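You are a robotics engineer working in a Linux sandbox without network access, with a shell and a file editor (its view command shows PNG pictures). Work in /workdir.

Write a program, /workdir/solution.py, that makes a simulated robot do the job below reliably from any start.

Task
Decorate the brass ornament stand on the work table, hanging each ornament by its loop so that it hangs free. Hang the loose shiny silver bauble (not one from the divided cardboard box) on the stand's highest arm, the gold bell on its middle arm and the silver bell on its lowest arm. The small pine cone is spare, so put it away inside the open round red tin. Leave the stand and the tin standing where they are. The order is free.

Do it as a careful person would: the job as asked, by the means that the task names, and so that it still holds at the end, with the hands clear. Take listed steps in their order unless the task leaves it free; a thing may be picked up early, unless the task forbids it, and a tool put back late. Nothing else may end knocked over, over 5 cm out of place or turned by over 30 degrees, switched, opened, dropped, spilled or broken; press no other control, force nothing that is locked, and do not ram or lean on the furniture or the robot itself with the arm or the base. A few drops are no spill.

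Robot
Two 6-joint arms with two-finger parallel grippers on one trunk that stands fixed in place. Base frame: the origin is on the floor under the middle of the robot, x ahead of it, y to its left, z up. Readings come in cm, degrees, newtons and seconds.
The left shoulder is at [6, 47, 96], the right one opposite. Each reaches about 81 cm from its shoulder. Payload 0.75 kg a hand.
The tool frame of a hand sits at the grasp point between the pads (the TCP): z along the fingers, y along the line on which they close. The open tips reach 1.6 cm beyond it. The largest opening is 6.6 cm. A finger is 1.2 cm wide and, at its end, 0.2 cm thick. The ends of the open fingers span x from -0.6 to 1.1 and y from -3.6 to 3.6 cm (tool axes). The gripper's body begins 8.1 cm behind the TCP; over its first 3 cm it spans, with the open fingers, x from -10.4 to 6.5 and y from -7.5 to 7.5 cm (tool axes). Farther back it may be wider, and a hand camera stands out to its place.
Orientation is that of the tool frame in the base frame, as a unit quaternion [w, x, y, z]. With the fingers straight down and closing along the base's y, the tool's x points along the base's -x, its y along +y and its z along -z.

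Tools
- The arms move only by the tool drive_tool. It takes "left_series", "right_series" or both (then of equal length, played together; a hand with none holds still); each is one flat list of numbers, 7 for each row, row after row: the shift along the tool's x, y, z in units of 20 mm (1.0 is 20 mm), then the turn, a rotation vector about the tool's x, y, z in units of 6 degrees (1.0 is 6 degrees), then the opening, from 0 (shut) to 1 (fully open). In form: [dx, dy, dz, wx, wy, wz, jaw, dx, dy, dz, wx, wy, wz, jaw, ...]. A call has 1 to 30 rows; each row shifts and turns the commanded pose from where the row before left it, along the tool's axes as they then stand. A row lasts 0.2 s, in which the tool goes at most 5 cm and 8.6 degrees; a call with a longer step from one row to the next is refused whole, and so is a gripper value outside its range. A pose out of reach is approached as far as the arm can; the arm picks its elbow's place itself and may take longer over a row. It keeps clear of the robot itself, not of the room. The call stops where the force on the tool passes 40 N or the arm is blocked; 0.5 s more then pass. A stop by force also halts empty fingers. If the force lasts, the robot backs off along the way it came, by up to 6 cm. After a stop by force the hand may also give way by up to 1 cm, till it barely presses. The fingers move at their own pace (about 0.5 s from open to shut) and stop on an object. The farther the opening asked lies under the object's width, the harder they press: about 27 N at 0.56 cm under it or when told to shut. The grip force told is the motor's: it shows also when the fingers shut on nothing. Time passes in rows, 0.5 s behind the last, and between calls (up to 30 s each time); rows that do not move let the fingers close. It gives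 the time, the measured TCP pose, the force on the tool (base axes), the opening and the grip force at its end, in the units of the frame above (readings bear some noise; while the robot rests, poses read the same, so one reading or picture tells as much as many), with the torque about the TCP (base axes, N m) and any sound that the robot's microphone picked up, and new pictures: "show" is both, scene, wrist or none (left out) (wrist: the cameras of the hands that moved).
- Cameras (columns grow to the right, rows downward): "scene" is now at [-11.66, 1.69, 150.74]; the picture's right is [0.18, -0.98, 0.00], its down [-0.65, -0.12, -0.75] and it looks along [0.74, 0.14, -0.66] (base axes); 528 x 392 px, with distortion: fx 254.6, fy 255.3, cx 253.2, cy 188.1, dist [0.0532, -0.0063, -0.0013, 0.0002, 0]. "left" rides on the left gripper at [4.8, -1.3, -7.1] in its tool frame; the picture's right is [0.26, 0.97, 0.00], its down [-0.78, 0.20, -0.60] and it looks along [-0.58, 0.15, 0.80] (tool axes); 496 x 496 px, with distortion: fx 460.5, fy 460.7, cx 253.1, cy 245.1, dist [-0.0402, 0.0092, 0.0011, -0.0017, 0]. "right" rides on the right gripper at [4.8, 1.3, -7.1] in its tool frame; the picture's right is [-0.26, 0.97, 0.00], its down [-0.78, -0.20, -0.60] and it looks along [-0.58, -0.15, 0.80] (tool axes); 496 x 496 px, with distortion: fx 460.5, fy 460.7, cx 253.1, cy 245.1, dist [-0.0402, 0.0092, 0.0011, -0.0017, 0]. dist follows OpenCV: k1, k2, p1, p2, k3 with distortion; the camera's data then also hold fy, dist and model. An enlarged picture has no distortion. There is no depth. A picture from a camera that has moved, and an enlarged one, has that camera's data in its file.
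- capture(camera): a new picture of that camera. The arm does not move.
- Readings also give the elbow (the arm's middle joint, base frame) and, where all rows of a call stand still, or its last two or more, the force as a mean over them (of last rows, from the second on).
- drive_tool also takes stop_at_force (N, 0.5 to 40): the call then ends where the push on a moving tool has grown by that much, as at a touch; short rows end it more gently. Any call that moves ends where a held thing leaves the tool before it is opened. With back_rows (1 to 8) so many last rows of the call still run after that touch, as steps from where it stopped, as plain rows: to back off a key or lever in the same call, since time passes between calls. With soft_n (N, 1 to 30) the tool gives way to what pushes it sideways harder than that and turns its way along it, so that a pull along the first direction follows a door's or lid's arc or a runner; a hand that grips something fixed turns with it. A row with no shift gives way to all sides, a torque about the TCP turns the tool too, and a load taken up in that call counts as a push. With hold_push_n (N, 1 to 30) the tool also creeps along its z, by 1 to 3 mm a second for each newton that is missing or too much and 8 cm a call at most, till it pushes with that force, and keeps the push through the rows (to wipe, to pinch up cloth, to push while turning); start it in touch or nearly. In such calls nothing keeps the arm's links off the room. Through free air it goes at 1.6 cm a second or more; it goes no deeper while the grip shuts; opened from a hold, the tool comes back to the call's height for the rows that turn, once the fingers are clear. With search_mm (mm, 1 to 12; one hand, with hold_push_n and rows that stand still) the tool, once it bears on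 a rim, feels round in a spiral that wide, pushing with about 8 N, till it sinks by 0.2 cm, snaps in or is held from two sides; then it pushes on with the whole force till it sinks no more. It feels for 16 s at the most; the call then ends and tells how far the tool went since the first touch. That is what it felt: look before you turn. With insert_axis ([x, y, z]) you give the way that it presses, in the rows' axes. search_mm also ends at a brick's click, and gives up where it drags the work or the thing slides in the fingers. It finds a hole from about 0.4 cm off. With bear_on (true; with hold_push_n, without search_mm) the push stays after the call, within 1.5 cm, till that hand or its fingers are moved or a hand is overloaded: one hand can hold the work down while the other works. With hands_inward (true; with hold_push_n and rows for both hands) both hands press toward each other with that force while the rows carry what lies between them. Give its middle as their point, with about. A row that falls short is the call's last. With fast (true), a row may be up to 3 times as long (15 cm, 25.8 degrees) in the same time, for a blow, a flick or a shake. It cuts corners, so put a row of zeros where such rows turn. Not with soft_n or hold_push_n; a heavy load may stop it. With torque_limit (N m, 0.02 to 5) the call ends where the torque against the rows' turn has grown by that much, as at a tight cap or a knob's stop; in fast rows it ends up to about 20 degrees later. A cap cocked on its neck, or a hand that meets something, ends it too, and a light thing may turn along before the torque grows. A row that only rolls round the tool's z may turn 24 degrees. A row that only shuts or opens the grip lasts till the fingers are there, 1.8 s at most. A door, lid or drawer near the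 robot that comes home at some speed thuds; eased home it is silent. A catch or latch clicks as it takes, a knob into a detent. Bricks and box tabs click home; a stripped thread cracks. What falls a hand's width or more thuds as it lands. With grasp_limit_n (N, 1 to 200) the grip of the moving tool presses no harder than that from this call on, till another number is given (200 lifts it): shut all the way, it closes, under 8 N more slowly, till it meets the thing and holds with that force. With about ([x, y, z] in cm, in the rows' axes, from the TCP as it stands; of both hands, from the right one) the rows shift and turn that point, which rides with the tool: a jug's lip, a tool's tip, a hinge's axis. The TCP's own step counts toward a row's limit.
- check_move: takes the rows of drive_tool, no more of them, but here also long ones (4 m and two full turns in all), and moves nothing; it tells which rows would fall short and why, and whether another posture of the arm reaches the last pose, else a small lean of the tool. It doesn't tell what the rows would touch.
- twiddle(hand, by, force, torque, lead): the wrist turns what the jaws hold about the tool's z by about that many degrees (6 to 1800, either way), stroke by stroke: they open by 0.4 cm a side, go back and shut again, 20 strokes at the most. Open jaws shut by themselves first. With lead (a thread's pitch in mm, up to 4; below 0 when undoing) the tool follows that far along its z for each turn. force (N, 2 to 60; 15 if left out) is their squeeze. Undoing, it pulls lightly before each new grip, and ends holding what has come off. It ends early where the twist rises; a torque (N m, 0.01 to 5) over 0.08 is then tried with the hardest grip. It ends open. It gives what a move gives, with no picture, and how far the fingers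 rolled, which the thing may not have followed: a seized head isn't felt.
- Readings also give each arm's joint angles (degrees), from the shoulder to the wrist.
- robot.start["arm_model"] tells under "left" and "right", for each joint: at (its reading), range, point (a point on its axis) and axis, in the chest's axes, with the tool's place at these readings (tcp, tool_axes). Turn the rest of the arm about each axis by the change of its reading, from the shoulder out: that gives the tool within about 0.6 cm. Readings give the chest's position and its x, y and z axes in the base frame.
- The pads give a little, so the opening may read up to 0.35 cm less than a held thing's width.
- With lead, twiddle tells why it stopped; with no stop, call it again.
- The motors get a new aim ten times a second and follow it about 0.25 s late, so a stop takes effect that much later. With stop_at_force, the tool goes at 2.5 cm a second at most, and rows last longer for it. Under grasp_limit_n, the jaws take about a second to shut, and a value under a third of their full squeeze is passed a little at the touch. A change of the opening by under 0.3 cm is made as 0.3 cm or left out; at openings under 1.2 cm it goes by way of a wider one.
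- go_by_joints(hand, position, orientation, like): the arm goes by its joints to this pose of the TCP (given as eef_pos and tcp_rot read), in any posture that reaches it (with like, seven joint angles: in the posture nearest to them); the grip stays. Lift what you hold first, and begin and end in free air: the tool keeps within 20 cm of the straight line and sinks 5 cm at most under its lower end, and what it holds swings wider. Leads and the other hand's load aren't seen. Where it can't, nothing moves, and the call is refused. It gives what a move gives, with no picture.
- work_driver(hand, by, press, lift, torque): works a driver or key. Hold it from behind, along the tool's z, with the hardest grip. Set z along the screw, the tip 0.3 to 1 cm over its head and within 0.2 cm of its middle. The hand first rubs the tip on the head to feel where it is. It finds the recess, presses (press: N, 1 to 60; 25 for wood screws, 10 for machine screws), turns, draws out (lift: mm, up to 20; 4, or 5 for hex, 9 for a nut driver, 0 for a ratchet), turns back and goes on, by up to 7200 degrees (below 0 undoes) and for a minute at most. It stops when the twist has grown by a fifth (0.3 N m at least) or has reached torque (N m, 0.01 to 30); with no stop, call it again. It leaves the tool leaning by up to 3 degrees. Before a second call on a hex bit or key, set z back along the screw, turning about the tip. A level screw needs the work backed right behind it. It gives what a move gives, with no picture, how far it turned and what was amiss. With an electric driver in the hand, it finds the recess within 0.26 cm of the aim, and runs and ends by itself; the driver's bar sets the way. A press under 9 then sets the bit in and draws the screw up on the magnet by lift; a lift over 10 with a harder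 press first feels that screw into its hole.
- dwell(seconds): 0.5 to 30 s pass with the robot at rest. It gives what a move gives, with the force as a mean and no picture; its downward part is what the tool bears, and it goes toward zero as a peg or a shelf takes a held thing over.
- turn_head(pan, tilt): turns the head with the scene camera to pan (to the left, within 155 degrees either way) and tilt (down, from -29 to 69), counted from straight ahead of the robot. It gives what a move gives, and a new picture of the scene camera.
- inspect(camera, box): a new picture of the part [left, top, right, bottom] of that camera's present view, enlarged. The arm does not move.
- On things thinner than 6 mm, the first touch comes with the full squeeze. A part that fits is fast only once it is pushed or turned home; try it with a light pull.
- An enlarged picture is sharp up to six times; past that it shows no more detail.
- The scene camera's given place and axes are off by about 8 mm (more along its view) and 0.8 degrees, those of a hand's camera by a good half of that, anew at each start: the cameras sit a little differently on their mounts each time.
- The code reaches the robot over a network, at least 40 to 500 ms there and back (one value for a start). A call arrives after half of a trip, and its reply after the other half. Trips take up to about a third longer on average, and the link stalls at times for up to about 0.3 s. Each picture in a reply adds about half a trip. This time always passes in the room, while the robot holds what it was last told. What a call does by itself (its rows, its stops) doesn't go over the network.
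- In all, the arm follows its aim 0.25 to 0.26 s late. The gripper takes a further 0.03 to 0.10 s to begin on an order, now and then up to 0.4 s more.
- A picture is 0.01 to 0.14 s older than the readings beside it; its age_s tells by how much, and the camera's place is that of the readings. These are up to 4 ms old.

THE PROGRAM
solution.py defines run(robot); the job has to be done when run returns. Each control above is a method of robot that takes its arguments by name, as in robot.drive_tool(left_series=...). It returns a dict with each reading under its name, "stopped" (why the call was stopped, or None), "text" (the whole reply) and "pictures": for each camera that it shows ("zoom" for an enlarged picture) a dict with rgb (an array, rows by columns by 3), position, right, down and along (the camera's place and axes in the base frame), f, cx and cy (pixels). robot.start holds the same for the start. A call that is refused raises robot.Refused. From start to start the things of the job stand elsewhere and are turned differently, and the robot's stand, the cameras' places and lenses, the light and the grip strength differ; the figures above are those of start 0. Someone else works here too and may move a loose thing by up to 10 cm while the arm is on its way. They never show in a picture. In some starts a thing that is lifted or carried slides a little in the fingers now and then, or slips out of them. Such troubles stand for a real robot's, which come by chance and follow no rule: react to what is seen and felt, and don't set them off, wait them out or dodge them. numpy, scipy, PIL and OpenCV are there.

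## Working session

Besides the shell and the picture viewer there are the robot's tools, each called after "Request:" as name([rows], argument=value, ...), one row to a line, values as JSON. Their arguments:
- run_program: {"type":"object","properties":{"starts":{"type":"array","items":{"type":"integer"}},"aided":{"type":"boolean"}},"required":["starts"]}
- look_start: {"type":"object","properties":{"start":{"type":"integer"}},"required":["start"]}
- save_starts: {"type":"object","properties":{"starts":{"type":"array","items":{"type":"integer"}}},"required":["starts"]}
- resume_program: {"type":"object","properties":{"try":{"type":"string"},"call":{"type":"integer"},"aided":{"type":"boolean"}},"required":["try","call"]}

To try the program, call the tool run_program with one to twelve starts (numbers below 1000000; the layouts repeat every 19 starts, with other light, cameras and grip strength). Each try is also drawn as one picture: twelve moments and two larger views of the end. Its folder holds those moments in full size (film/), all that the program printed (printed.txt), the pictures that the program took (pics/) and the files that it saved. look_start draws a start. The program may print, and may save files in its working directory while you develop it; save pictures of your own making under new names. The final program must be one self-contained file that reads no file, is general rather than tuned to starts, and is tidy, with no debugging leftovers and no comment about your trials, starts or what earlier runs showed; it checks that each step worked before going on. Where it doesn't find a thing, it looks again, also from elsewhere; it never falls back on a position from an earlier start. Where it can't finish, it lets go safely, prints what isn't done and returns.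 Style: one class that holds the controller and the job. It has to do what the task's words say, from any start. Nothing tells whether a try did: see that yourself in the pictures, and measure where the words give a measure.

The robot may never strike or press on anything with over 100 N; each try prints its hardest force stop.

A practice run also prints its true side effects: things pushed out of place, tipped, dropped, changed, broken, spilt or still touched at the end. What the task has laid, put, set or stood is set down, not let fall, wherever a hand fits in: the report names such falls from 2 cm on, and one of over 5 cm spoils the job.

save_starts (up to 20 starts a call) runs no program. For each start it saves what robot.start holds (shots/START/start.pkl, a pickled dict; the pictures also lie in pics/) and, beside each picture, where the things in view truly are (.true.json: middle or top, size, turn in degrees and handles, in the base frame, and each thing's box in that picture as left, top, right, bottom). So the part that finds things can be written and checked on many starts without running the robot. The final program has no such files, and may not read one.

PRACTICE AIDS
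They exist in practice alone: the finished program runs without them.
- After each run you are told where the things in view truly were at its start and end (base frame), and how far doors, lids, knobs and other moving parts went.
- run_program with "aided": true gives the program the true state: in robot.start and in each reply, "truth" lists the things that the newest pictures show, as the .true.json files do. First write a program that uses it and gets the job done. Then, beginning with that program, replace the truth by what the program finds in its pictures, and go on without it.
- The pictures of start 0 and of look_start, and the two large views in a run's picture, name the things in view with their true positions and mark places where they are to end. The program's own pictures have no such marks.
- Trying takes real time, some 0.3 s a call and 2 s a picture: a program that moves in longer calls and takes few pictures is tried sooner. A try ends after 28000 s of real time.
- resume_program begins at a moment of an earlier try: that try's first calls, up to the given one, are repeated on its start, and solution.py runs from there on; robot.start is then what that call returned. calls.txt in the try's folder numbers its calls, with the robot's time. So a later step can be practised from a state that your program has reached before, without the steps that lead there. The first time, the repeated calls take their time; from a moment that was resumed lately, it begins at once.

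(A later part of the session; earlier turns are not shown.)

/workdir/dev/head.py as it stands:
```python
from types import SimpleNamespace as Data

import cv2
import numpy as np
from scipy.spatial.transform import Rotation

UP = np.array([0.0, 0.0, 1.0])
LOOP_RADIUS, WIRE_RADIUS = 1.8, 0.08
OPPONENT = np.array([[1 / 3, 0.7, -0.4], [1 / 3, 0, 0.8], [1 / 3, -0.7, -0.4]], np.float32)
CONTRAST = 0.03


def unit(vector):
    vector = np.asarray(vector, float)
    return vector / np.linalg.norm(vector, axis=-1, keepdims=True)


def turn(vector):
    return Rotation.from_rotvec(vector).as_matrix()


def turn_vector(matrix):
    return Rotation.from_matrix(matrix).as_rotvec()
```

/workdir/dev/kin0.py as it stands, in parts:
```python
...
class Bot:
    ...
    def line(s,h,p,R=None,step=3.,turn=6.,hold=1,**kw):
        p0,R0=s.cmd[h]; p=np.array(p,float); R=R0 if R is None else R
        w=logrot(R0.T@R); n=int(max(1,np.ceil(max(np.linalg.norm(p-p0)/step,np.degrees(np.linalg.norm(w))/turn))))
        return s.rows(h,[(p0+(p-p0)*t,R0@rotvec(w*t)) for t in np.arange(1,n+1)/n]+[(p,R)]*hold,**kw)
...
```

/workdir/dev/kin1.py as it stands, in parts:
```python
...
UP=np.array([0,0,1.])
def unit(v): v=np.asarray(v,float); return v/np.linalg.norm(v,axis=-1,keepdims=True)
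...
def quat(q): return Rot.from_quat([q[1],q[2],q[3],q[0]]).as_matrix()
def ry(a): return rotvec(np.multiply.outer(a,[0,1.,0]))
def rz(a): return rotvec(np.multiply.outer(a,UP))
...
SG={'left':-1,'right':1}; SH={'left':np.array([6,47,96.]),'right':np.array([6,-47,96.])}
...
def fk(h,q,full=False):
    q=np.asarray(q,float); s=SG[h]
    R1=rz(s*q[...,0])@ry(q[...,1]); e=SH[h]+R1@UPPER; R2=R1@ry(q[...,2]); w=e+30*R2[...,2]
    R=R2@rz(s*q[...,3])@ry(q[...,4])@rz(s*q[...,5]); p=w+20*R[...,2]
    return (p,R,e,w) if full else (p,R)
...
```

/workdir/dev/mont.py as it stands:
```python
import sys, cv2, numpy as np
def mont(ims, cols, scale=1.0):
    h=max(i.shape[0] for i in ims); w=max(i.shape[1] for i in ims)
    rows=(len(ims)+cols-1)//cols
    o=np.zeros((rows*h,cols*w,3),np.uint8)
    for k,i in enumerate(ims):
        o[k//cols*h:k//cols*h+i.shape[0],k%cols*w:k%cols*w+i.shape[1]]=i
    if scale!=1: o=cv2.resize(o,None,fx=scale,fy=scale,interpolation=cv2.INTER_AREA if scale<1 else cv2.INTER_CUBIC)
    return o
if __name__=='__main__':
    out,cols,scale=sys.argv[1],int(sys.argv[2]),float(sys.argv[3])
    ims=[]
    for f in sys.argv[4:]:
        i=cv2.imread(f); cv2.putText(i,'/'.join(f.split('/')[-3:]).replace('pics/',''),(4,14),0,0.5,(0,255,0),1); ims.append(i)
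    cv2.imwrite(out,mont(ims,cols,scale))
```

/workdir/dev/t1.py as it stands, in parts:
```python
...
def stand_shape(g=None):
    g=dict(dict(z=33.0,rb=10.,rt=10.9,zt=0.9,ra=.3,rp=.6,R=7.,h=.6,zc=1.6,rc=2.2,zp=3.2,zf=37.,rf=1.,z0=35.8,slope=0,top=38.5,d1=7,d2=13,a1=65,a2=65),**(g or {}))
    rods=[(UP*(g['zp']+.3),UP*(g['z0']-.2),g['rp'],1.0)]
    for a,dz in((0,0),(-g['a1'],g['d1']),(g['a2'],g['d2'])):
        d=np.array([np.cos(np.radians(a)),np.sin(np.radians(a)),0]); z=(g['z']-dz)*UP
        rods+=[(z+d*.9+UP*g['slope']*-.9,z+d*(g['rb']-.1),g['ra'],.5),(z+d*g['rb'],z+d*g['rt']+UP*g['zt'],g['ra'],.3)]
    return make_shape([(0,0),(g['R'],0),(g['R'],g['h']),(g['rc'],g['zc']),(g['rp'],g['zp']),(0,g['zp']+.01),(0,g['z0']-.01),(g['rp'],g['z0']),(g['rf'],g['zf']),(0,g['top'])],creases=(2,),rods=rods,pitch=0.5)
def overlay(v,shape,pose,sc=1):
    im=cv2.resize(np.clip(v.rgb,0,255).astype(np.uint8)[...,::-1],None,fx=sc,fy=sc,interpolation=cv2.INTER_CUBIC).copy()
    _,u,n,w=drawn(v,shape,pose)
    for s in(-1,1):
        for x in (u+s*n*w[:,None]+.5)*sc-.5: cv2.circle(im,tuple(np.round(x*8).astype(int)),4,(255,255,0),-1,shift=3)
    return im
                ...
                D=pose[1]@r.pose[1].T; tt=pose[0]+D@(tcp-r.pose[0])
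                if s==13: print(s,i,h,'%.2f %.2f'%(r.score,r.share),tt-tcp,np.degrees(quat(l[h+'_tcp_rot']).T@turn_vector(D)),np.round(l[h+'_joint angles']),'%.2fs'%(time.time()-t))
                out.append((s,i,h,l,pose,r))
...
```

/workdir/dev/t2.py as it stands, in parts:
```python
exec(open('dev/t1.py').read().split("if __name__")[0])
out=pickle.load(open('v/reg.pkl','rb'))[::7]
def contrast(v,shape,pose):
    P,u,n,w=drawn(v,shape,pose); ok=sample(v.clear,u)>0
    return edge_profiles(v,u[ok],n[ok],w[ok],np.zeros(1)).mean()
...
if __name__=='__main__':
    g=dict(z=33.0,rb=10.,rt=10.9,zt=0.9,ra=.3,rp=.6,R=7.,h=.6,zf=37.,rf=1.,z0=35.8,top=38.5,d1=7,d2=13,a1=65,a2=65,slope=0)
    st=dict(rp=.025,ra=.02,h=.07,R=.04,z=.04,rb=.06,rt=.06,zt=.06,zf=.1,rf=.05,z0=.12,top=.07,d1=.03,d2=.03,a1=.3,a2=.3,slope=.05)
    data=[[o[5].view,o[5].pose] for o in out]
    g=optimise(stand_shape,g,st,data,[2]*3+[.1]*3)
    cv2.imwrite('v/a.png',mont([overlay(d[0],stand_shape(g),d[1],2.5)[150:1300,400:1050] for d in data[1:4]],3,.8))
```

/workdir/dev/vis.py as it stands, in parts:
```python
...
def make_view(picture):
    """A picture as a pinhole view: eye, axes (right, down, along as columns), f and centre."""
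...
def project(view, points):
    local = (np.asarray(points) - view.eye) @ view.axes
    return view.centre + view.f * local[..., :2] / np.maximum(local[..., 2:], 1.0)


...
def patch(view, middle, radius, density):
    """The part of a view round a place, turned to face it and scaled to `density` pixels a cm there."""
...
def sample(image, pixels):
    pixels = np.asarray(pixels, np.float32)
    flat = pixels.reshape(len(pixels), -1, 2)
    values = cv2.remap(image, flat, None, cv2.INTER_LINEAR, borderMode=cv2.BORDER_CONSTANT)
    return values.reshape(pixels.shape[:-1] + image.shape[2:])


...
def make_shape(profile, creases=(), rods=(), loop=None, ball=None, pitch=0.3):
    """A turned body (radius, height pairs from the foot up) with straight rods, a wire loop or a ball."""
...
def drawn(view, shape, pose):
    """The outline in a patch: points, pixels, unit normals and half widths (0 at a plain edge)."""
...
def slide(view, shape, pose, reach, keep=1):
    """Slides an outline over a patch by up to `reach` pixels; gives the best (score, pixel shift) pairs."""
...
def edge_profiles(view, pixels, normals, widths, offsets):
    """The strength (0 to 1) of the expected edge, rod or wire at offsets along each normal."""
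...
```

View /workdir/v/a.png

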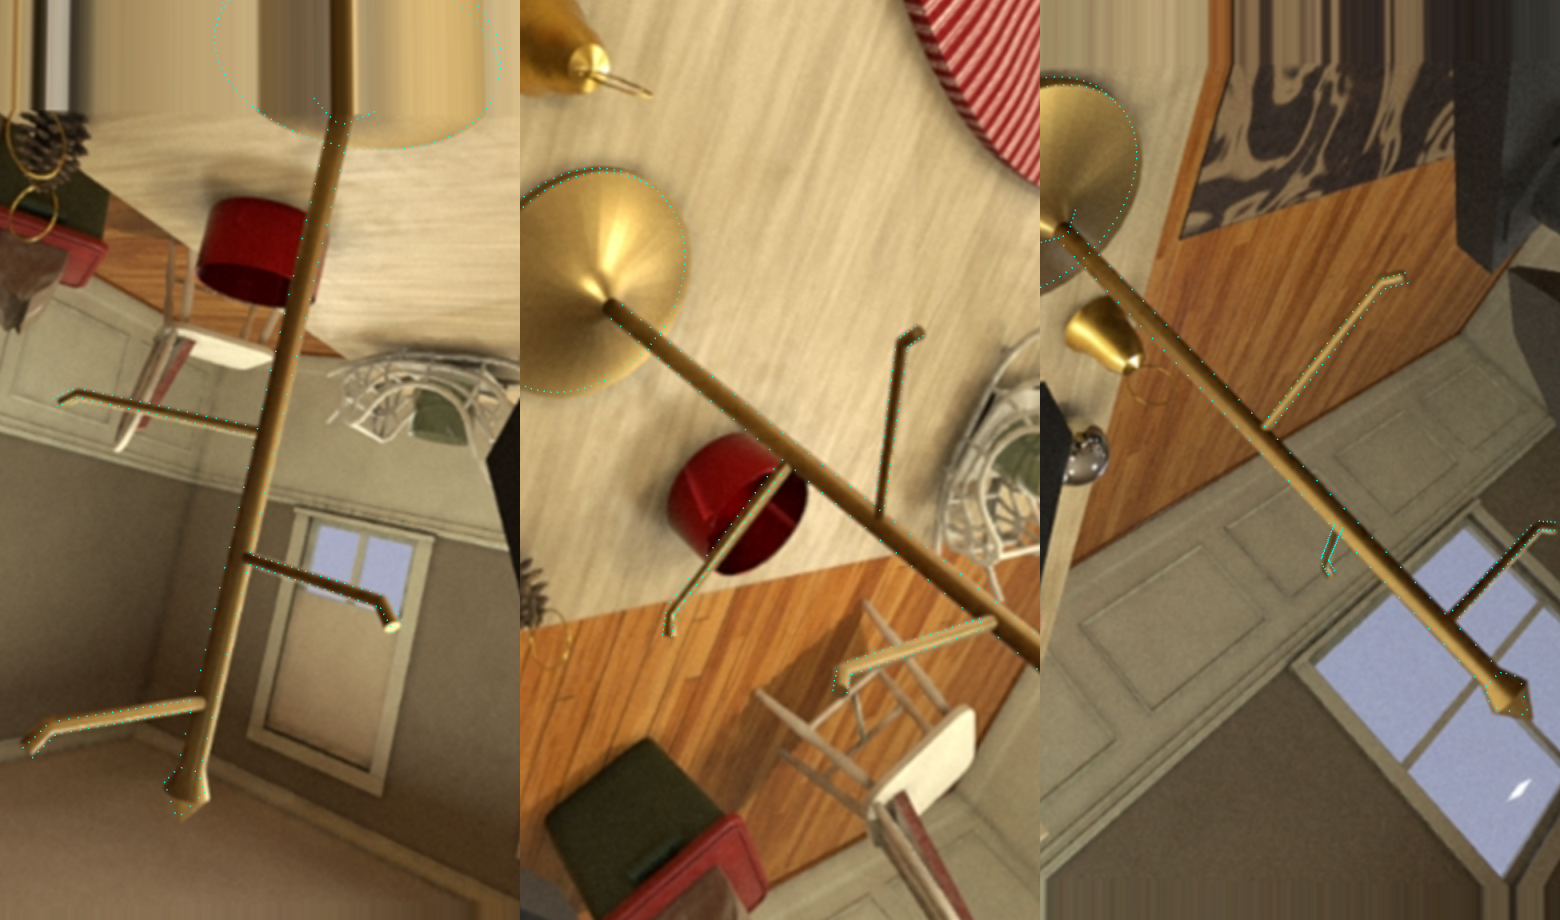

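```bash
cd /workdir; python3 - <<'E'
s=open('dev/t1.py').read()
s=s.replace("dict(z=33.0,rb=10.,rt=10.9,zt=0.9,ra=.3,rp=.6,R=7.,h=.6,zc=1.6,rc=2.2,zp=3.2,zf=37.,rf=1.,z0=35.8,","dict(z=33.0,rb=10.,rt=10.8,zt=0.8,ra=.25,rp=.55,R=7.5,h=.8,zc=1.8,rc=1.6,zp=3.0,zf=37.,rf=1.,z0=36.1,").replace("if s==13: print","if s==0: print")
open('dev/t1.py','w').write(s)
s=open('dev/t2.py').read()
s=s.replace("g=dict(z=33.0,rb=10.,rt=10.9,zt=0.9,ra=.3,rp=.6,R=7.,h=.6,zf=37.,rf=1.,z0=35.8,","g=dict(z=33.0,rb=10.,rt=10.8,zt=0.8,ra=.25,rp=.55,R=7.5,h=.8,zf=37.,rf=1.,z0=36.1,").replace("[2]*3+[.1]*3)","[2]*3+[.1]*3,2)")
open('dev/t2.py','w').write(s)
E
python3 dev/t1.py; python3 dev/t2.py
cat > dev/t3.py <<'E'
exec(open('dev/t1.py').read().split("if __name__")[0])
from kin1 import fk,SG,SH
from scipy.optimize import least_squares
out=pickle.load(open('v/reg.pkl','rb'))
def grav(h,q):
    p,R,e,w=fk(h,q,True); s=SG[h]; a=rz(s*q[0])[:,1]; f=unit(w-e); R3=rz(s*q[0])@ry(q[1]+q[2])@rz(s*q[3])
    com=w+10*R[:,2]-1.0*R[:,0]; g=-UP
    t=[0,np.cross((e-SH[h])*(.4+.6+.8)+(w-e)*(.3+.8)+(com-w)*.8,g)@a,np.cross((w-e)*1.1+(com-w)*.8,g)@a,np.cross((com-w)*.8,g)@f*s,np.cross((com-w)*.8,g)@R3[:,1],np.cross((com-w)*.8,g)@R[:,2]*s]
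    return np.array(t)/[1,60,35,8,8,1]
for s in(13,8,10,5):
  for h in SG:
    D=[]
    for s_,i,h_,l,pose,r in out:
        if s_==s and h_==h and r.share>.55:
            tcp=np.array(l[h+'_eef_pos']); Dm=pose[1]@r.pose[1].T; tt=pose[0]+Dm@(tcp-r.pose[0])
            q=np.radians(np.array(l[h+'_joint angles'])[[0,1,3,4,5,6]]); D.append((q,tt-tcp,Dm,grav(h,q)))
    E=np.array([np.r_[d[1],np.degrees(turn_vector(d[2]))] for d in D])
    print(s,h,len(D),'raw mean',E.mean(0),'sd',E.std(0))
    for mode in (0,1,2,3):
        def res(x):
            r=[]
            for q,dt,Dm,g in D:
                p0,R0=fk(h,q); dq=x[:6]+(mode==1)*x[12:18]*g+(mode==2)*x[12:18]*np.tanh(g*8)
                p1,R1=fk(h,q+np.radians(dq)); p1=p1+R1@x[6:9]+(mode==3)*x[12:15]; R1=R1@turn(np.radians(x[9:12]))
                r.append(np.r_[(p1-p0-dt)/.15,np.degrees(turn_vector(R1@R0.T@Dm.T))/.3])
            return np.r_[np.ravel(r),x/np.r_[[3]*6,[.5]*3,[.5]*3,[2]*6]]
        o=least_squares(res,np.zeros(18),loss='soft_l1'); e=o.fun[:-18].reshape(-1,6)*([.15]*3+[.3]*3)
        print('    ',mode,'res',1.48*np.median(np.abs(e),0),o.x[:6],o.x[6:12],o.x[12:] if mode else '')
E
python3 dev/t3.py
```

```text
0.7798 {'z': 33.0, 'rb': 9.94, 'rt': 10.62, 'zt': 0.62, 'ra': 0.23, 'rp': 0.5, 'R': 7.5, 'h': 0.8, 'zf': 37.2, 'rf': 1.0, 'z0': 36.22, 'top': 38.57, 'd1': 7.0, 'd2': 13.03, 'a1': 64.7, 'a2': 65.3, 'slope': 0.0}
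0.782 {'z': 33.0, 'rb': 9.8, 'rt': 10.62, 'zt': 0.48, 'ra': 0.23, 'rp': 0.49, 'R': 7.5, 'h': 0.8, 'zf': 37.26, 'rf': 0.88, 'z0': 36.15, 'top': 38.69, 'd1': 7.0, 'd2': 13.05, 'a1': 64.7, 'a2': 65.65, 'slope': 0.0}
13 left 17 raw mean [-0.02 -0.39 -0.43  0.13  1.45 -0.84] sd [0.38 0.46 0.41 0.77 0.32 0.72]
     0 res [0.37 0.15 0.11 0.19 0.19 0.63] [-0.44  0.95 -1.21  0.33  2.51 -0.39] [-0.3  -0.15  0.56 -0.22 -0.32  0.01] 
     1 res [0.28 0.16 0.13 0.18 0.16 0.66] [-0.49  1.51 -1.23  0.46  2.69 -0.5 ] [-0.32 -0.15  0.49 -0.25 -0.3   0.01] [ 0.   -0.64  0.03  0.1  -0.71  0.15]
     2 res [0.33 0.17 0.11 0.2  0.14 0.69] [-0.52  0.75 -0.81  0.45  2.64 -0.56] [-0.32 -0.15  0.55 -0.2  -0.22  0.02] [ 0.    0.22 -0.35  0.03 -0.26 -0.15]
     3 res [0.26 0.14 0.07 0.04 0.09 0.41] [ 0.25  0.24 -0.01  0.3   1.98 -0.09] [-0.37 -0.47  0.76 -0.37 -0.29  0.  ] [0.89 0.41 0.43 0.   0.   0.  ]
13 right 17 raw mean [-0.76 -0.8   0.4   0.76 -1.28  0.84] sd [0.55 0.29 0.32 0.5  0.3  0.9 ]
     0 res [0.41 0.18 0.23 0.25 0.09 0.69] [-0.16 -0.1  -0.11  0.62  0.56 -1.62] [ 0.63  0.57 -0.73  0.5  -0.29 -0.04] 
     1 res [0.4  0.17 0.16 0.19 0.11 0.92] [-0.31 -0.76 -1.    1.12  0.63 -1.8 ] [ 0.57  0.56 -0.66  0.47 -0.18 -0.04] [ 0.    0.78  1.11  0.7  -0.3  -0.22]
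     2 res [0.41 0.18 0.23 0.28 0.06 0.86] [-0.15 -0.09 -0.08  0.44  0.57 -1.62] [ 0.63  0.58 -0.74  0.5  -0.28 -0.04] [ 0.    0.02 -0.04 -0.17 -0.04 -0.11]
     3 res [0.3  0.11 0.24 0.28 0.11 0.6 ] [-0.79 -0.46 -0.36  0.43  1.09 -1.6 ] [ 0.89  0.41 -1.4   0.2  -0.31 -0.04] [-0.13  1.06 -0.66  0.    0.    0.  ]
8 left 16 raw mean [ 0.03 -1.12 -0.91  5.38 -1.72 -1.95] sd [0.77 0.38 0.71 0.8  2.14 2.  ]
     0 res [0.12 0.12 0.11 0.18 0.12 0.83] [ 2.52  1.06 -1.44 -6.51  0.64  0.97] [-0.42 -0.72  0.59 -0.05  0.01 -0.02] 
     1 res [0.15 0.12 0.05 0.13 0.19 0.55] [ 2.65  1.56 -2.31 -6.8   0.45  1.32] [-0.37 -0.76  0.55  0.09 -0.09 -0.03] [ 0.   -0.49  0.71 -0.27  0.57  0.8 ]
     2 res [0.14 0.14 0.12 0.19 0.17 0.54] [ 2.57  0.76 -1.02 -6.64  0.47  1.09] [-0.41 -0.73  0.57 -0.01 -0.02 -0.03] [ 0.    0.33 -0.44 -0.12  0.2   0.23]
     3 res [0.14 0.09 0.09 0.14 0.11 0.74] [ 1.96  0.34 -0.69 -6.57  0.7   0.58] [-0.1  -0.7   0.16  0.11 -0.12 -0.02] [ 0.34 -0.95 -0.3   0.    0.    0.  ]
8 right 17 raw mean [-0.96 -0.3  -0.01  0.38 -1.75  1.85] sd [0.4  0.34 0.33 0.84 1.02 1.63]
     0 res [0.19 0.29 0.19 0.19 0.19 0.55] [-0.37 -0.39  0.35  1.35 -1.04 -3.33] [ 0.85  0.76 -0.22  0.33 -0.12 -0.06] 
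     1 res [0.16 0.33 0.17 0.23 0.12 0.42] [-0.3  -0.94  0.41  1.31 -1.15 -3.28] [ 0.78  0.7  -0.25  0.33 -0.11 -0.06] [ 0.    0.48  0.24 -0.14 -0.16 -0.78]
     2 res [0.19 0.29 0.17 0.19 0.12 0.46] [-0.35 -0.29  0.33  1.29 -1.07 -3.3 ] [ 0.8   0.75 -0.25  0.3  -0.16 -0.06] [ 0.   -0.13  0.15 -0.04 -0.03 -0.28]
     3 res [0.17 0.18 0.07 0.18 0.13 0.38] [-0.38 -0.2  -0.16  1.32 -0.94 -3.29] [ 0.45  0.49 -0.08  0.23  0.06 -0.06] [-0.58 -0.33 -0.29  0.    0.    0.  ]
10 left 17 raw mean [-0.75  0.71  0.12 -0.35  0.51  1.81] sd [0.59 0.57 0.27 0.63 0.39 0.47]
     0 res [0.16 0.22 0.12 0.17 0.14 0.46] [ 0.11 -0.04 -0.12 -0.05 -0.55  2.02] [ 1.18 -0.51 -0.62 -0.05  0.61 -0.04] 
     1 res [0.16 0.21 0.11 0.15 0.2  0.42] [ 0.11  0.15  0.28 -0.02 -0.52  2.11] [ 1.17 -0.51 -0.61 -0.09  0.52 -0.05] [-0.   -0.2  -0.47  0.15  0.19  0.45]
     2 res [0.15 0.21 0.12 0.19 0.14 0.47] [ 0.1  -0.03 -0.09 -0.04 -0.56  2.04] [ 1.17 -0.5  -0.61 -0.07  0.57 -0.04] [ 0.   -0.01 -0.04  0.03  0.06  0.13]
     3 res [0.12 0.19 0.09 0.08 0.16 0.52] [-0.21  0.45 -0.35  0.   -0.69  1.73] [ 1.19 -0.35 -0.33 -0.01  0.5  -0.04] [-0.5  -0.1   0.43  0.    0.    0.  ]
10 right 17 raw mean [-0.06 -0.51  0.02  1.81  0.74  0.96] sd [0.65 0.52 0.6  1.46 1.74 2.6 ]
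     0 res [0.56 0.34 0.16 0.25 0.28 0.39] [-1.59 -0.77  0.84  3.88  1.06 -3.56] [ 0.08 -0.13  0.17  0.11 -0.54 -0.06] 
     1 res [0.54 0.34 0.17 0.27 0.27 0.38] [-1.58 -0.69  0.21  3.88  1.03 -3.56] [ 0.07 -0.13  0.15  0.11 -0.56 -0.06] [-0.   -0.08  0.66  0.05 -0.02 -0.06]
     2 res [0.55 0.35 0.16 0.3  0.31 0.48] [-1.59 -0.53  0.54  3.9   1.1  -3.57] [ 0.07 -0.14  0.19  0.13 -0.6  -0.06] [-0.   -0.23  0.24  0.09  0.08  0.01]
     3 res [0.51 0.3  0.14 0.38 0.26 0.57] [-1.4  -0.84  0.56  4.04  1.26 -3.43] [-0.04 -0.12  0.01  0.28 -0.34 -0.06] [ 0.14 -0.19 -0.43  0.    0.    0.  ]
5 left 16 raw mean [ 0.12 -0.56  0.43 -2.61  1.49  2.61] sd [0.49 0.64 0.46 0.46 0.71 1.22]
     0 res [0.26 0.31 0.17 0.33 0.17 0.44] [-1.47 -0.63  0.79  3.49 -0.11  0.6 ] [-0.37 -0.1   0.43  0.02  0.37 -0.02] 
     1 res [0.27 0.28 0.2  0.32 0.11 0.37] [-1.47 -0.    1.44  3.23 -0.14  0.66] [-0.36 -0.17  0.43  0.13  0.22 -0.02] [ 0.   -0.75 -0.87 -0.23  0.56 -0.5 ]
     2 res [0.28 0.31 0.17 0.32 0.18 0.4 ] [-1.45 -0.44  0.55  2.87 -0.16  0.63] [-0.38 -0.1   0.42  0.05  0.33 -0.02] [-0.   -0.2   0.24 -0.59  0.07 -0.06]
     3 res [0.15 0.26 0.16 0.2  0.23 0.62] [-2.39 -0.06  0.07  3.46  0.17 -0.01] [-0.42  0.67  0.    0.38  0.39 -0.  ] [-1.2  -0.99 -0.32  0.    0.    0.  ]
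5 right 14 raw mean [-0.35  0.16 -1.24 -3.67 -2.84  0.4 ] sd [0.48 0.31 0.5  0.79 1.22 2.01]
     0 res [0.82 0.37 0.25 0.27 0.09 1.48] [ 1.26 -0.74  0.77 -3.85 -2.92 -0.45] [ 0.32  0.61  0.67  0.16  0.15 -0.01] 
     1 res [0.69 0.3  0.19 0.28 0.17 1.48] [ 1.1  -1.9   0.44 -3.92 -2.85 -0.45] [ 0.24  0.61  0.79  0.18  0.18 -0.01] [ 0.    1.52  0.31 -0.16  1.29 -0.3 ]
     2 res [0.77 0.36 0.25 0.24 0.17 1.37] [ 1.32 -0.57  0.44 -5.04 -2.94 -0.3 ] [ 0.35  0.61  0.67  0.18  0.08 -0.01] [ 0.   -0.1   0.2  -1.12  0.22 -0.08]
     3 res [0.67 0.36 0.25 0.37 0.11 1.45] [ 1.22  0.03 -0.71 -3.78 -2.71 -0.16] [ 0.06  0.53  0.28 -0.19  0.44 -0.  ] [-0.71 -0.07 -0.8   0.    0.    0.  ]
```

```bash
cd /workdir; cat > dev/t4.py <<'E'
exec(open('dev/t1.py').read().split("if __name__")[0])
ims=[]
for s in (8,5):
    L=pickle.load(open(f'runs/006_start{s}/log.pkl','rb'))
    for l in [l for l in L if l['tag']=='jaw left'][:4]:
        if l['left_gripper_width']<1: continue
        v=make_view(l['pictures']['left']); p=np.array(l['left_eef_pos']); R=quat(l['left_tcp_rot']); w=l['left_gripper_width']/2
        print(w*2,(v.eye-p)@R)
        im=(255*(v.rgb[...,::-1]/255.)**.55).astype(np.uint8).copy()
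        for sg in(-1,1):
            for x in(-.6,.6): cv2.circle(im,tuple(project(v,p+R@[x,sg*w,1.6]).round().astype(int)),2,(0,255,0),-1)
        for k in range(0,496,50): cv2.line(im,(k,0),(k,6),(255,0,0)); cv2.line(im,(0,k),(6,k),(255,0,0))
        ims.append(im)
cv2.imwrite('v/a.png',mont(ims,3))
E
python3 dev/t4.py
```

```text
4.0 [ 4.81 -1.29 -7.04]
2.0 [ 4.83 -1.26 -7.07]
6.6 [ 4.83 -1.26 -7.02]
3.99 [ 4.84 -1.28 -7.06]
2.01 [ 4.84 -1.27 -7.07]
6.6 [ 4.83 -1.28 -7.06]
```

View /workdir/v/a.png

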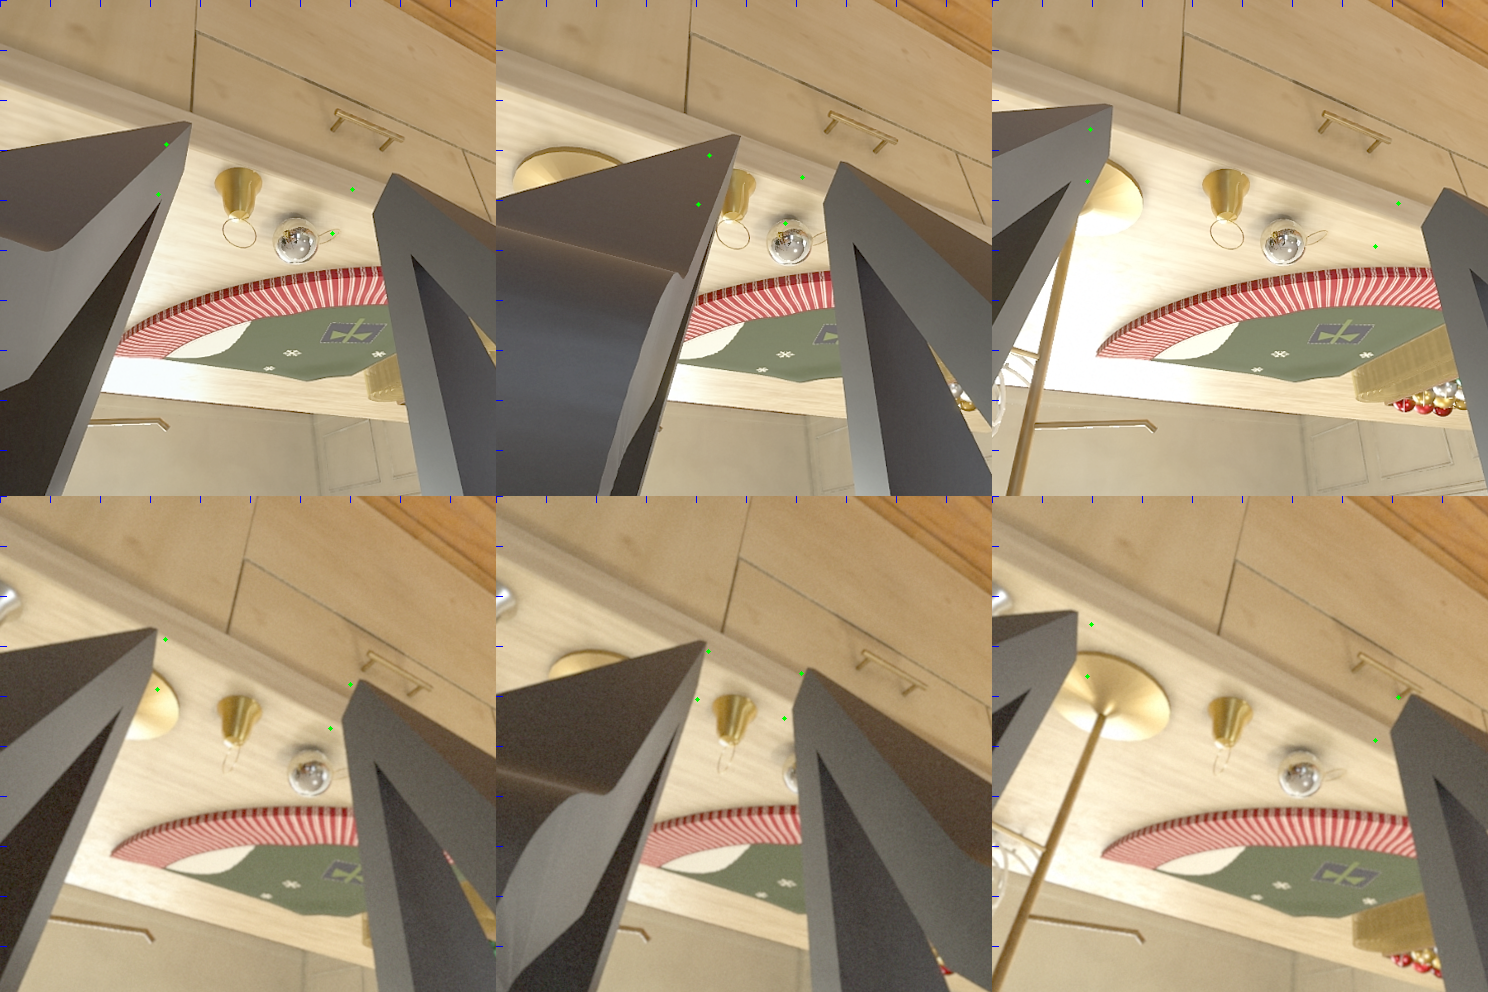

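```bash
cd /workdir; cat > dev/t5.py <<'E'
exec(open('dev/t2.py').read().split("if __name__")[0].replace("out=pickle","#"))
def finger_shape(g,w=3.3):
    rods=[]
    for s in(-1,1):
        m=np.array([1,s,1.]); y=w+g['dy']
        a=np.array([-g['hw'],y,1.6]); b=np.array([g['hw'],y,1.6]); c=np.array([g['hw'],y+g['th'],1.6])
        rods+=[(a*m,b*m,0,.06),(a*m,(a+3.5*np.array([-g['k1'],g['k0'],-1]))*m,0,.15),(c*m,(c+2*np.array([g['k2'],g['k3'],-1]))*m,0,.08)]
    return make_shape([(0,0),(0,.01)],rods=rods)
def find(v,S,p,R):
    c=patch(v,p+R[:,2]*.3,6.0,18); cand=[]
    for d in np.arange(-1.5,1.6,.25):
        q=p+c.axes[:,2]*d
        for sc,sh in slide(c,S,(q,R),28): cand.append((sc,q+c.axes[:,:2]@sh/c.f*((q+R[:,2]*1.3-c.eye)@c.axes[:,2])))
    cand.sort(key=lambda x:-x[0]); f=patch(v,p+R[:,2]*.3,6.0,30)
    r=max([fit([f],S,(q,R),((p,R),v.eye,[.6]*3+[.005]*3)) for _,q in cand[:3]],key=lambda r:r.score); r.view=f; return r
g=dict(hw=.6,dy=0,th=.2,k0=0,k1=.36,k2=.36,k3=.3)
pics=[]
for s in range(19):
    l=pickle.load(open(f'shots/{s}/start.pkl','rb'))
    for h in('left','right'): pics.append((s,h,l))
for s in(8,5,10,13):
    for l in pickle.load(open(f'runs/006_start{s}/log.pkl','rb')):
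        if l['tag'][:3]=='jaw' and l[l['tag'][4:]+'_gripper_width']>3: pics.append((s,l['tag'][4:],l))
for it in range(3):
    res=[]
    for s,h,l in pics:
        p=np.array(l[h+'_eef_pos']); R=quat(l[h+'_tcp_rot']); w=l[h+'_gripper_width']/2
        r=find(make_view(l['pictures'][h]),finger_shape(g,w),p,R); r.w=w; r.off=(r.pose[0]-p)@R; res.append(r)
    good=[r for r in res if r.share>.4]
    for k,st in dict(k1=.015,k2=.03,k3=.02,th=.02,hw=.015,k0=.01).items():
        vals=g[k]+st*np.arange(-6,7)/(1+it); g[k]=float(vals[np.argmax([np.mean([contrast(r.view,finger_shape(dict(g,**{k:x}),r.w),r.pose) for r in good[::2]]) for x in vals])])
    print({k:round(v,3) for k,v in g.items()},len(good),np.round(sorted(r.share for r in res)[:8],2),np.mean([r.share for r in res]))
O=np.array([r.off for r in res[:38]]); print('left',O[::2].mean(0),O[::2].std(0),'right',O[1::2].mean(0),O[1::2].std(0))
for (s,h,l),r in zip(pics,res):
    if s in(8,5,10): print(s,h,r.w,r.off,round(r.share,2))
cv2.imwrite('v/a.png',mont([overlay(r.view,finger_shape(g,r.w),r.pose,1.1) for r in sorted(res,key=lambda r:r.share)[:8]],4))
E
timeout 550 python3 dev/t5.py
```

```text
Traceback (most recent call last):
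  File "/workdir/dev/t5.py", line 1, in <module>
    exec(open('dev/t2.py').read().split("if __name__")[0].replace("out=pickle","#"))
    ~~~~^^^^^^^^^^^^^^^^^^^^^^^^^^^^^^^^^^^^^^^^^^^^^^^^^^^^^^^^^^^^^^^^^^^^^^^^^^^^
  File "<string>", line 1
    exec(open('dev/t1.py').read().split("
                                        ^
SyntaxError: unterminated string literal (detected at line 1)
```

View /workdir/v/a.png

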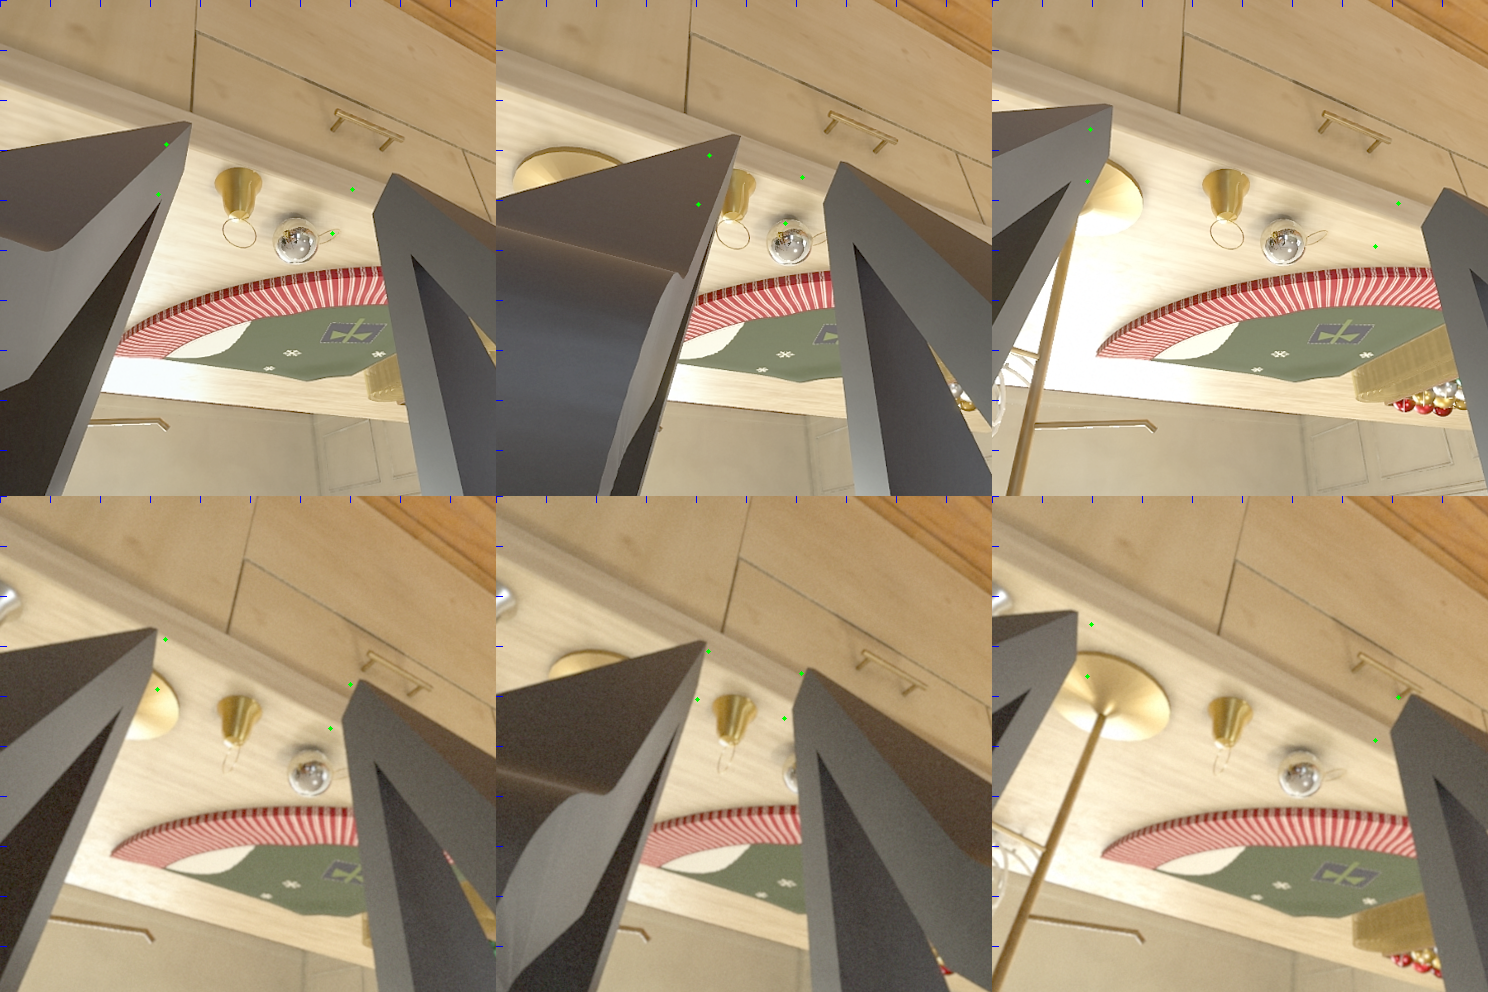

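```bash
cd /workdir; python3 - <<'E'
a=open('dev/t1.py').read().split("if __name__")[0]
b=open('dev/t2.py').read().split("\n",2)[2].split("if __name__")[0]
open('dev/common.py','w').write(a+b)
s=open('dev/t5.py').read().split("\n",1)[1]
open('dev/t5.py','w').write("exec(open('dev/common.py').read())\n"+s)
E
timeout 550 python3 dev/t5.py
```

```text
{'hw': 0.6, 'dy': 0, 'th': 0.24, 'k0': 0.0, 'k1': 0.3, 'k2': 0.33, 'k3': 0.32} 47 [0.36 0.37 0.37 0.39 0.39 0.39 0.4  0.4 ] 0.4476076309014605
{'hw': 0.6, 'dy': 0, 'th': 0.26, 'k0': 0.03, 'k1': 0.263, 'k2': 0.3, 'k3': 0.35} 52 [0.38 0.39 0.41 0.41 0.42 0.42 0.42 0.43] 0.4758333092712786
{'hw': 0.595, 'dy': 0, 'th': 0.273, 'k0': 0.05, 'k1': 0.233, 'k2': 0.28, 'k3': 0.363} 54 [0.41 0.45 0.46 0.47 0.47 0.47 0.48 0.48] 0.5226982245447309
left [ 0.23 -0.02 -0.09] [0.52 0.25 0.47] right [ 0.06 -0.17 -0.08] [0.41 0.35 0.38]
5 left 3.3 [ 0.38 -0.11 -0.61] 0.52
5 right 3.3 [-0.16 -0.15 -0.56] 0.54
8 left 3.3 [ 0.74  0.48 -0.48] 0.5
8 right 3.3 [-0.33 -0.45  0.1 ] 0.47
10 left 3.3 [-0.81  0.3   0.49] 0.57
10 right 3.3 [0.13 0.01 0.  ] 0.48
8 left 2.0 [ 0.66  0.43 -0.47] 0.5
8 left 3.3 [ 0.75  0.49 -0.46] 0.58
8 right 2.0 [-0.45 -0.44  0.14] 0.53
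8 right 3.3 [-0.45 -0.72  0.61] 0.6
5 left 1.995 [ 0.38 -0.11 -0.64] 0.52
5 left 3.3 [ 0.38 -0.11 -0.6 ] 0.52
5 right 1.995 [-0.21 -0.17 -0.57] 0.58
5 right 3.3 [-0.34 -0.46 -0.44] 0.49
10 left 2.0 [-0.84  0.28  0.49] 0.63
10 left 3.3 [-0.81  0.26  0.48] 0.64
10 right 2.0 [ 0.26 -0.04 -0.47] 0.49
10 right 3.3 [0.03 0.05 0.05] 0.49
```

```bash
cd /workdir; cat > dev/t6.py <<'E'
exec(open('dev/t5.py').read().split("for it in range(3)")[0])
from scipy.optimize import least_squares
pics=[p for p in pics if p[2].get('tag') or p[0] in(0,1,2,3,4,6,7,9,11,12,14,15,16,17,18)]
# free lines: for each finger 3 lines, each through two points
def lines(x,w):
    o=[]
    for s in(-1,1):
        hw1,hw2,th,k0,k1,k2,k3,dz=x[:8] if s<0 else x[8:16]
        m=np.array([1,s,1.]); a=np.array([-hw1,w,1.6]); b=np.array([hw2,w,1.6+dz]); c=np.array([hw2,w+th,1.6+dz])
        o+=[(a*m,b*m,0,.06),(a*m,(a+3.5*np.array([-k1,k0,-1]))*m,0,.15),(c*m,(c+2*np.array([k2,k3,-1]))*m,0,.08)]
    return o
SYM=len(sys.argv)>1
def mir(L,h): return L if h=='left' or SYM else [(a*[1,-1,1],b*[1,-1,1],r,g) for a,b,r,g in L]
x=np.array([.6,.6,.25,0,.2,.2,.35,0]*2)
keys=sorted({(s,h) for s,h,l in pics})
for it in range(3):
    obs=[];res=[]
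    for s,h,l in pics:
        p=np.array(l[h+'_eef_pos']); R=quat(l[h+'_tcp_rot']); w=l[h+'_gripper_width']/2
        L=mir(lines(x,w),h); r=find(make_view(l['pictures'][h]),make_shape([(0,0),(0,.01)],rods=L),p,R); res.append(r); r.L=L; v=r.view
        for i,ln in enumerate(L):
            P,u,n,wd=drawn(v,make_shape([(0,0),(0,.01)],rods=[ln]),r.pose); ok=sample(v.clear,u)>0; offs=np.arange(-8,8.1,.25)/(1+it*.6)
            if ok.sum()<3: continue
            e=edge_profiles(v,u[ok],n[ok],wd[ok],offs); U=u[ok]+n[ok]*offs[e.argmax(1)][:,None]; U=U[e.max(1)>.7][::2]
            if len(U): obs.append((keys.index((s,h)),h,w,i,ray(v,U)@R,(v.eye-p)@R))
    def f(y):
        r=[]
        for k,h,w,i,d,eye in obs:
            a,b=mir(lines(y,w),h)[i][:2]; o=y[16+6*k:22+6*k]; nrm=unit(np.cross(a+o[:3]-eye,b+o[:3]-eye)); nrm=nrm+np.cross(o[3:],nrm); r.append(d@nrm*460)
        return np.r_[np.concatenate(r),(y[16:].reshape(-1,6)/([.4]*3+[.008]*3)).ravel(),(y[:16]-np.array([.6,.6,.25,0,.2,.2,.35,0]*2))/.1]
    from scipy.sparse import lil_matrix
    y=np.r_[x,np.zeros(6*len(keys))]
    for (s,h,l),r in zip(pics,res): k=keys.index((s,h)); y[16+6*k:19+6*k]=(r.pose[0]-l[h+'_eef_pos'])@quat(l[h+'_tcp_rot'])
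    M=lil_matrix((len(f(y)),len(y))); n=0
    for k,h,w,i,d,eye in obs: M[n:n+len(d),:16]=1; M[n:n+len(d),16+6*k:22+6*k]=1; n+=len(d)
    for j in range(len(y)-16): M[n+j,16+j]=1
    for j in range(16): M[n+len(y)-16+j,j]=1
    o=least_squares(f,y,loss='soft_l1',jac_sparsity=M,x_scale='jac',max_nfev=25); x=o.x[:16]
    print(x[:8].round(3),x[8:].round(3),np.median(np.abs(o.fun[:n])).round(2),np.mean([r.share for r in res]).round(2),np.min([r.share for r in res]).round(2),o.x[16:].reshape(-1,6).mean(0),o.x[16:].reshape(-1,6).std(0)*[1,1,1,57,57,57],flush=True)
cv2.imwrite('v/a.png',mont([overlay(r.view,make_shape([(0,0),(0,.01)],rods=r.L),r.pose,1.1) for r in sorted(res,key=lambda r:r.share)[:8]],4))
E
timeout 550 python3 dev/t6.py sym
```

```text
[0.39 0.62 0.07 0.08 0.33 0.2  0.43 0.08] [0.43 0.55 0.22 0.09 0.34 0.21 0.42 0.09] 0.3 0.62 0.5 [ 0.18 -0.11 -0.03 -0.    0.   -0.  ] [0.49 0.37 0.46 0.76 0.46 0.42]
[0.37 0.63 0.11 0.09 0.35 0.21 0.43 0.02] [ 0.4   0.59  0.2   0.1   0.36  0.2   0.44 -0.  ] 0.2 0.95 0.88 [ 0.21 -0.07 -0.06 -0.    0.   -0.  ] [0.44 0.23 0.42 0.38 0.25 0.35]
[0.36 0.63 0.12 0.09 0.34 0.21 0.42 0.01] [ 0.39  0.6   0.2   0.1   0.35  0.2   0.43 -0.02] 0.19 0.97 0.89 [ 0.2  -0.07 -0.06 -0.    0.   -0.  ] [0.43 0.23 0.42 0.34 0.24 0.33]
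```

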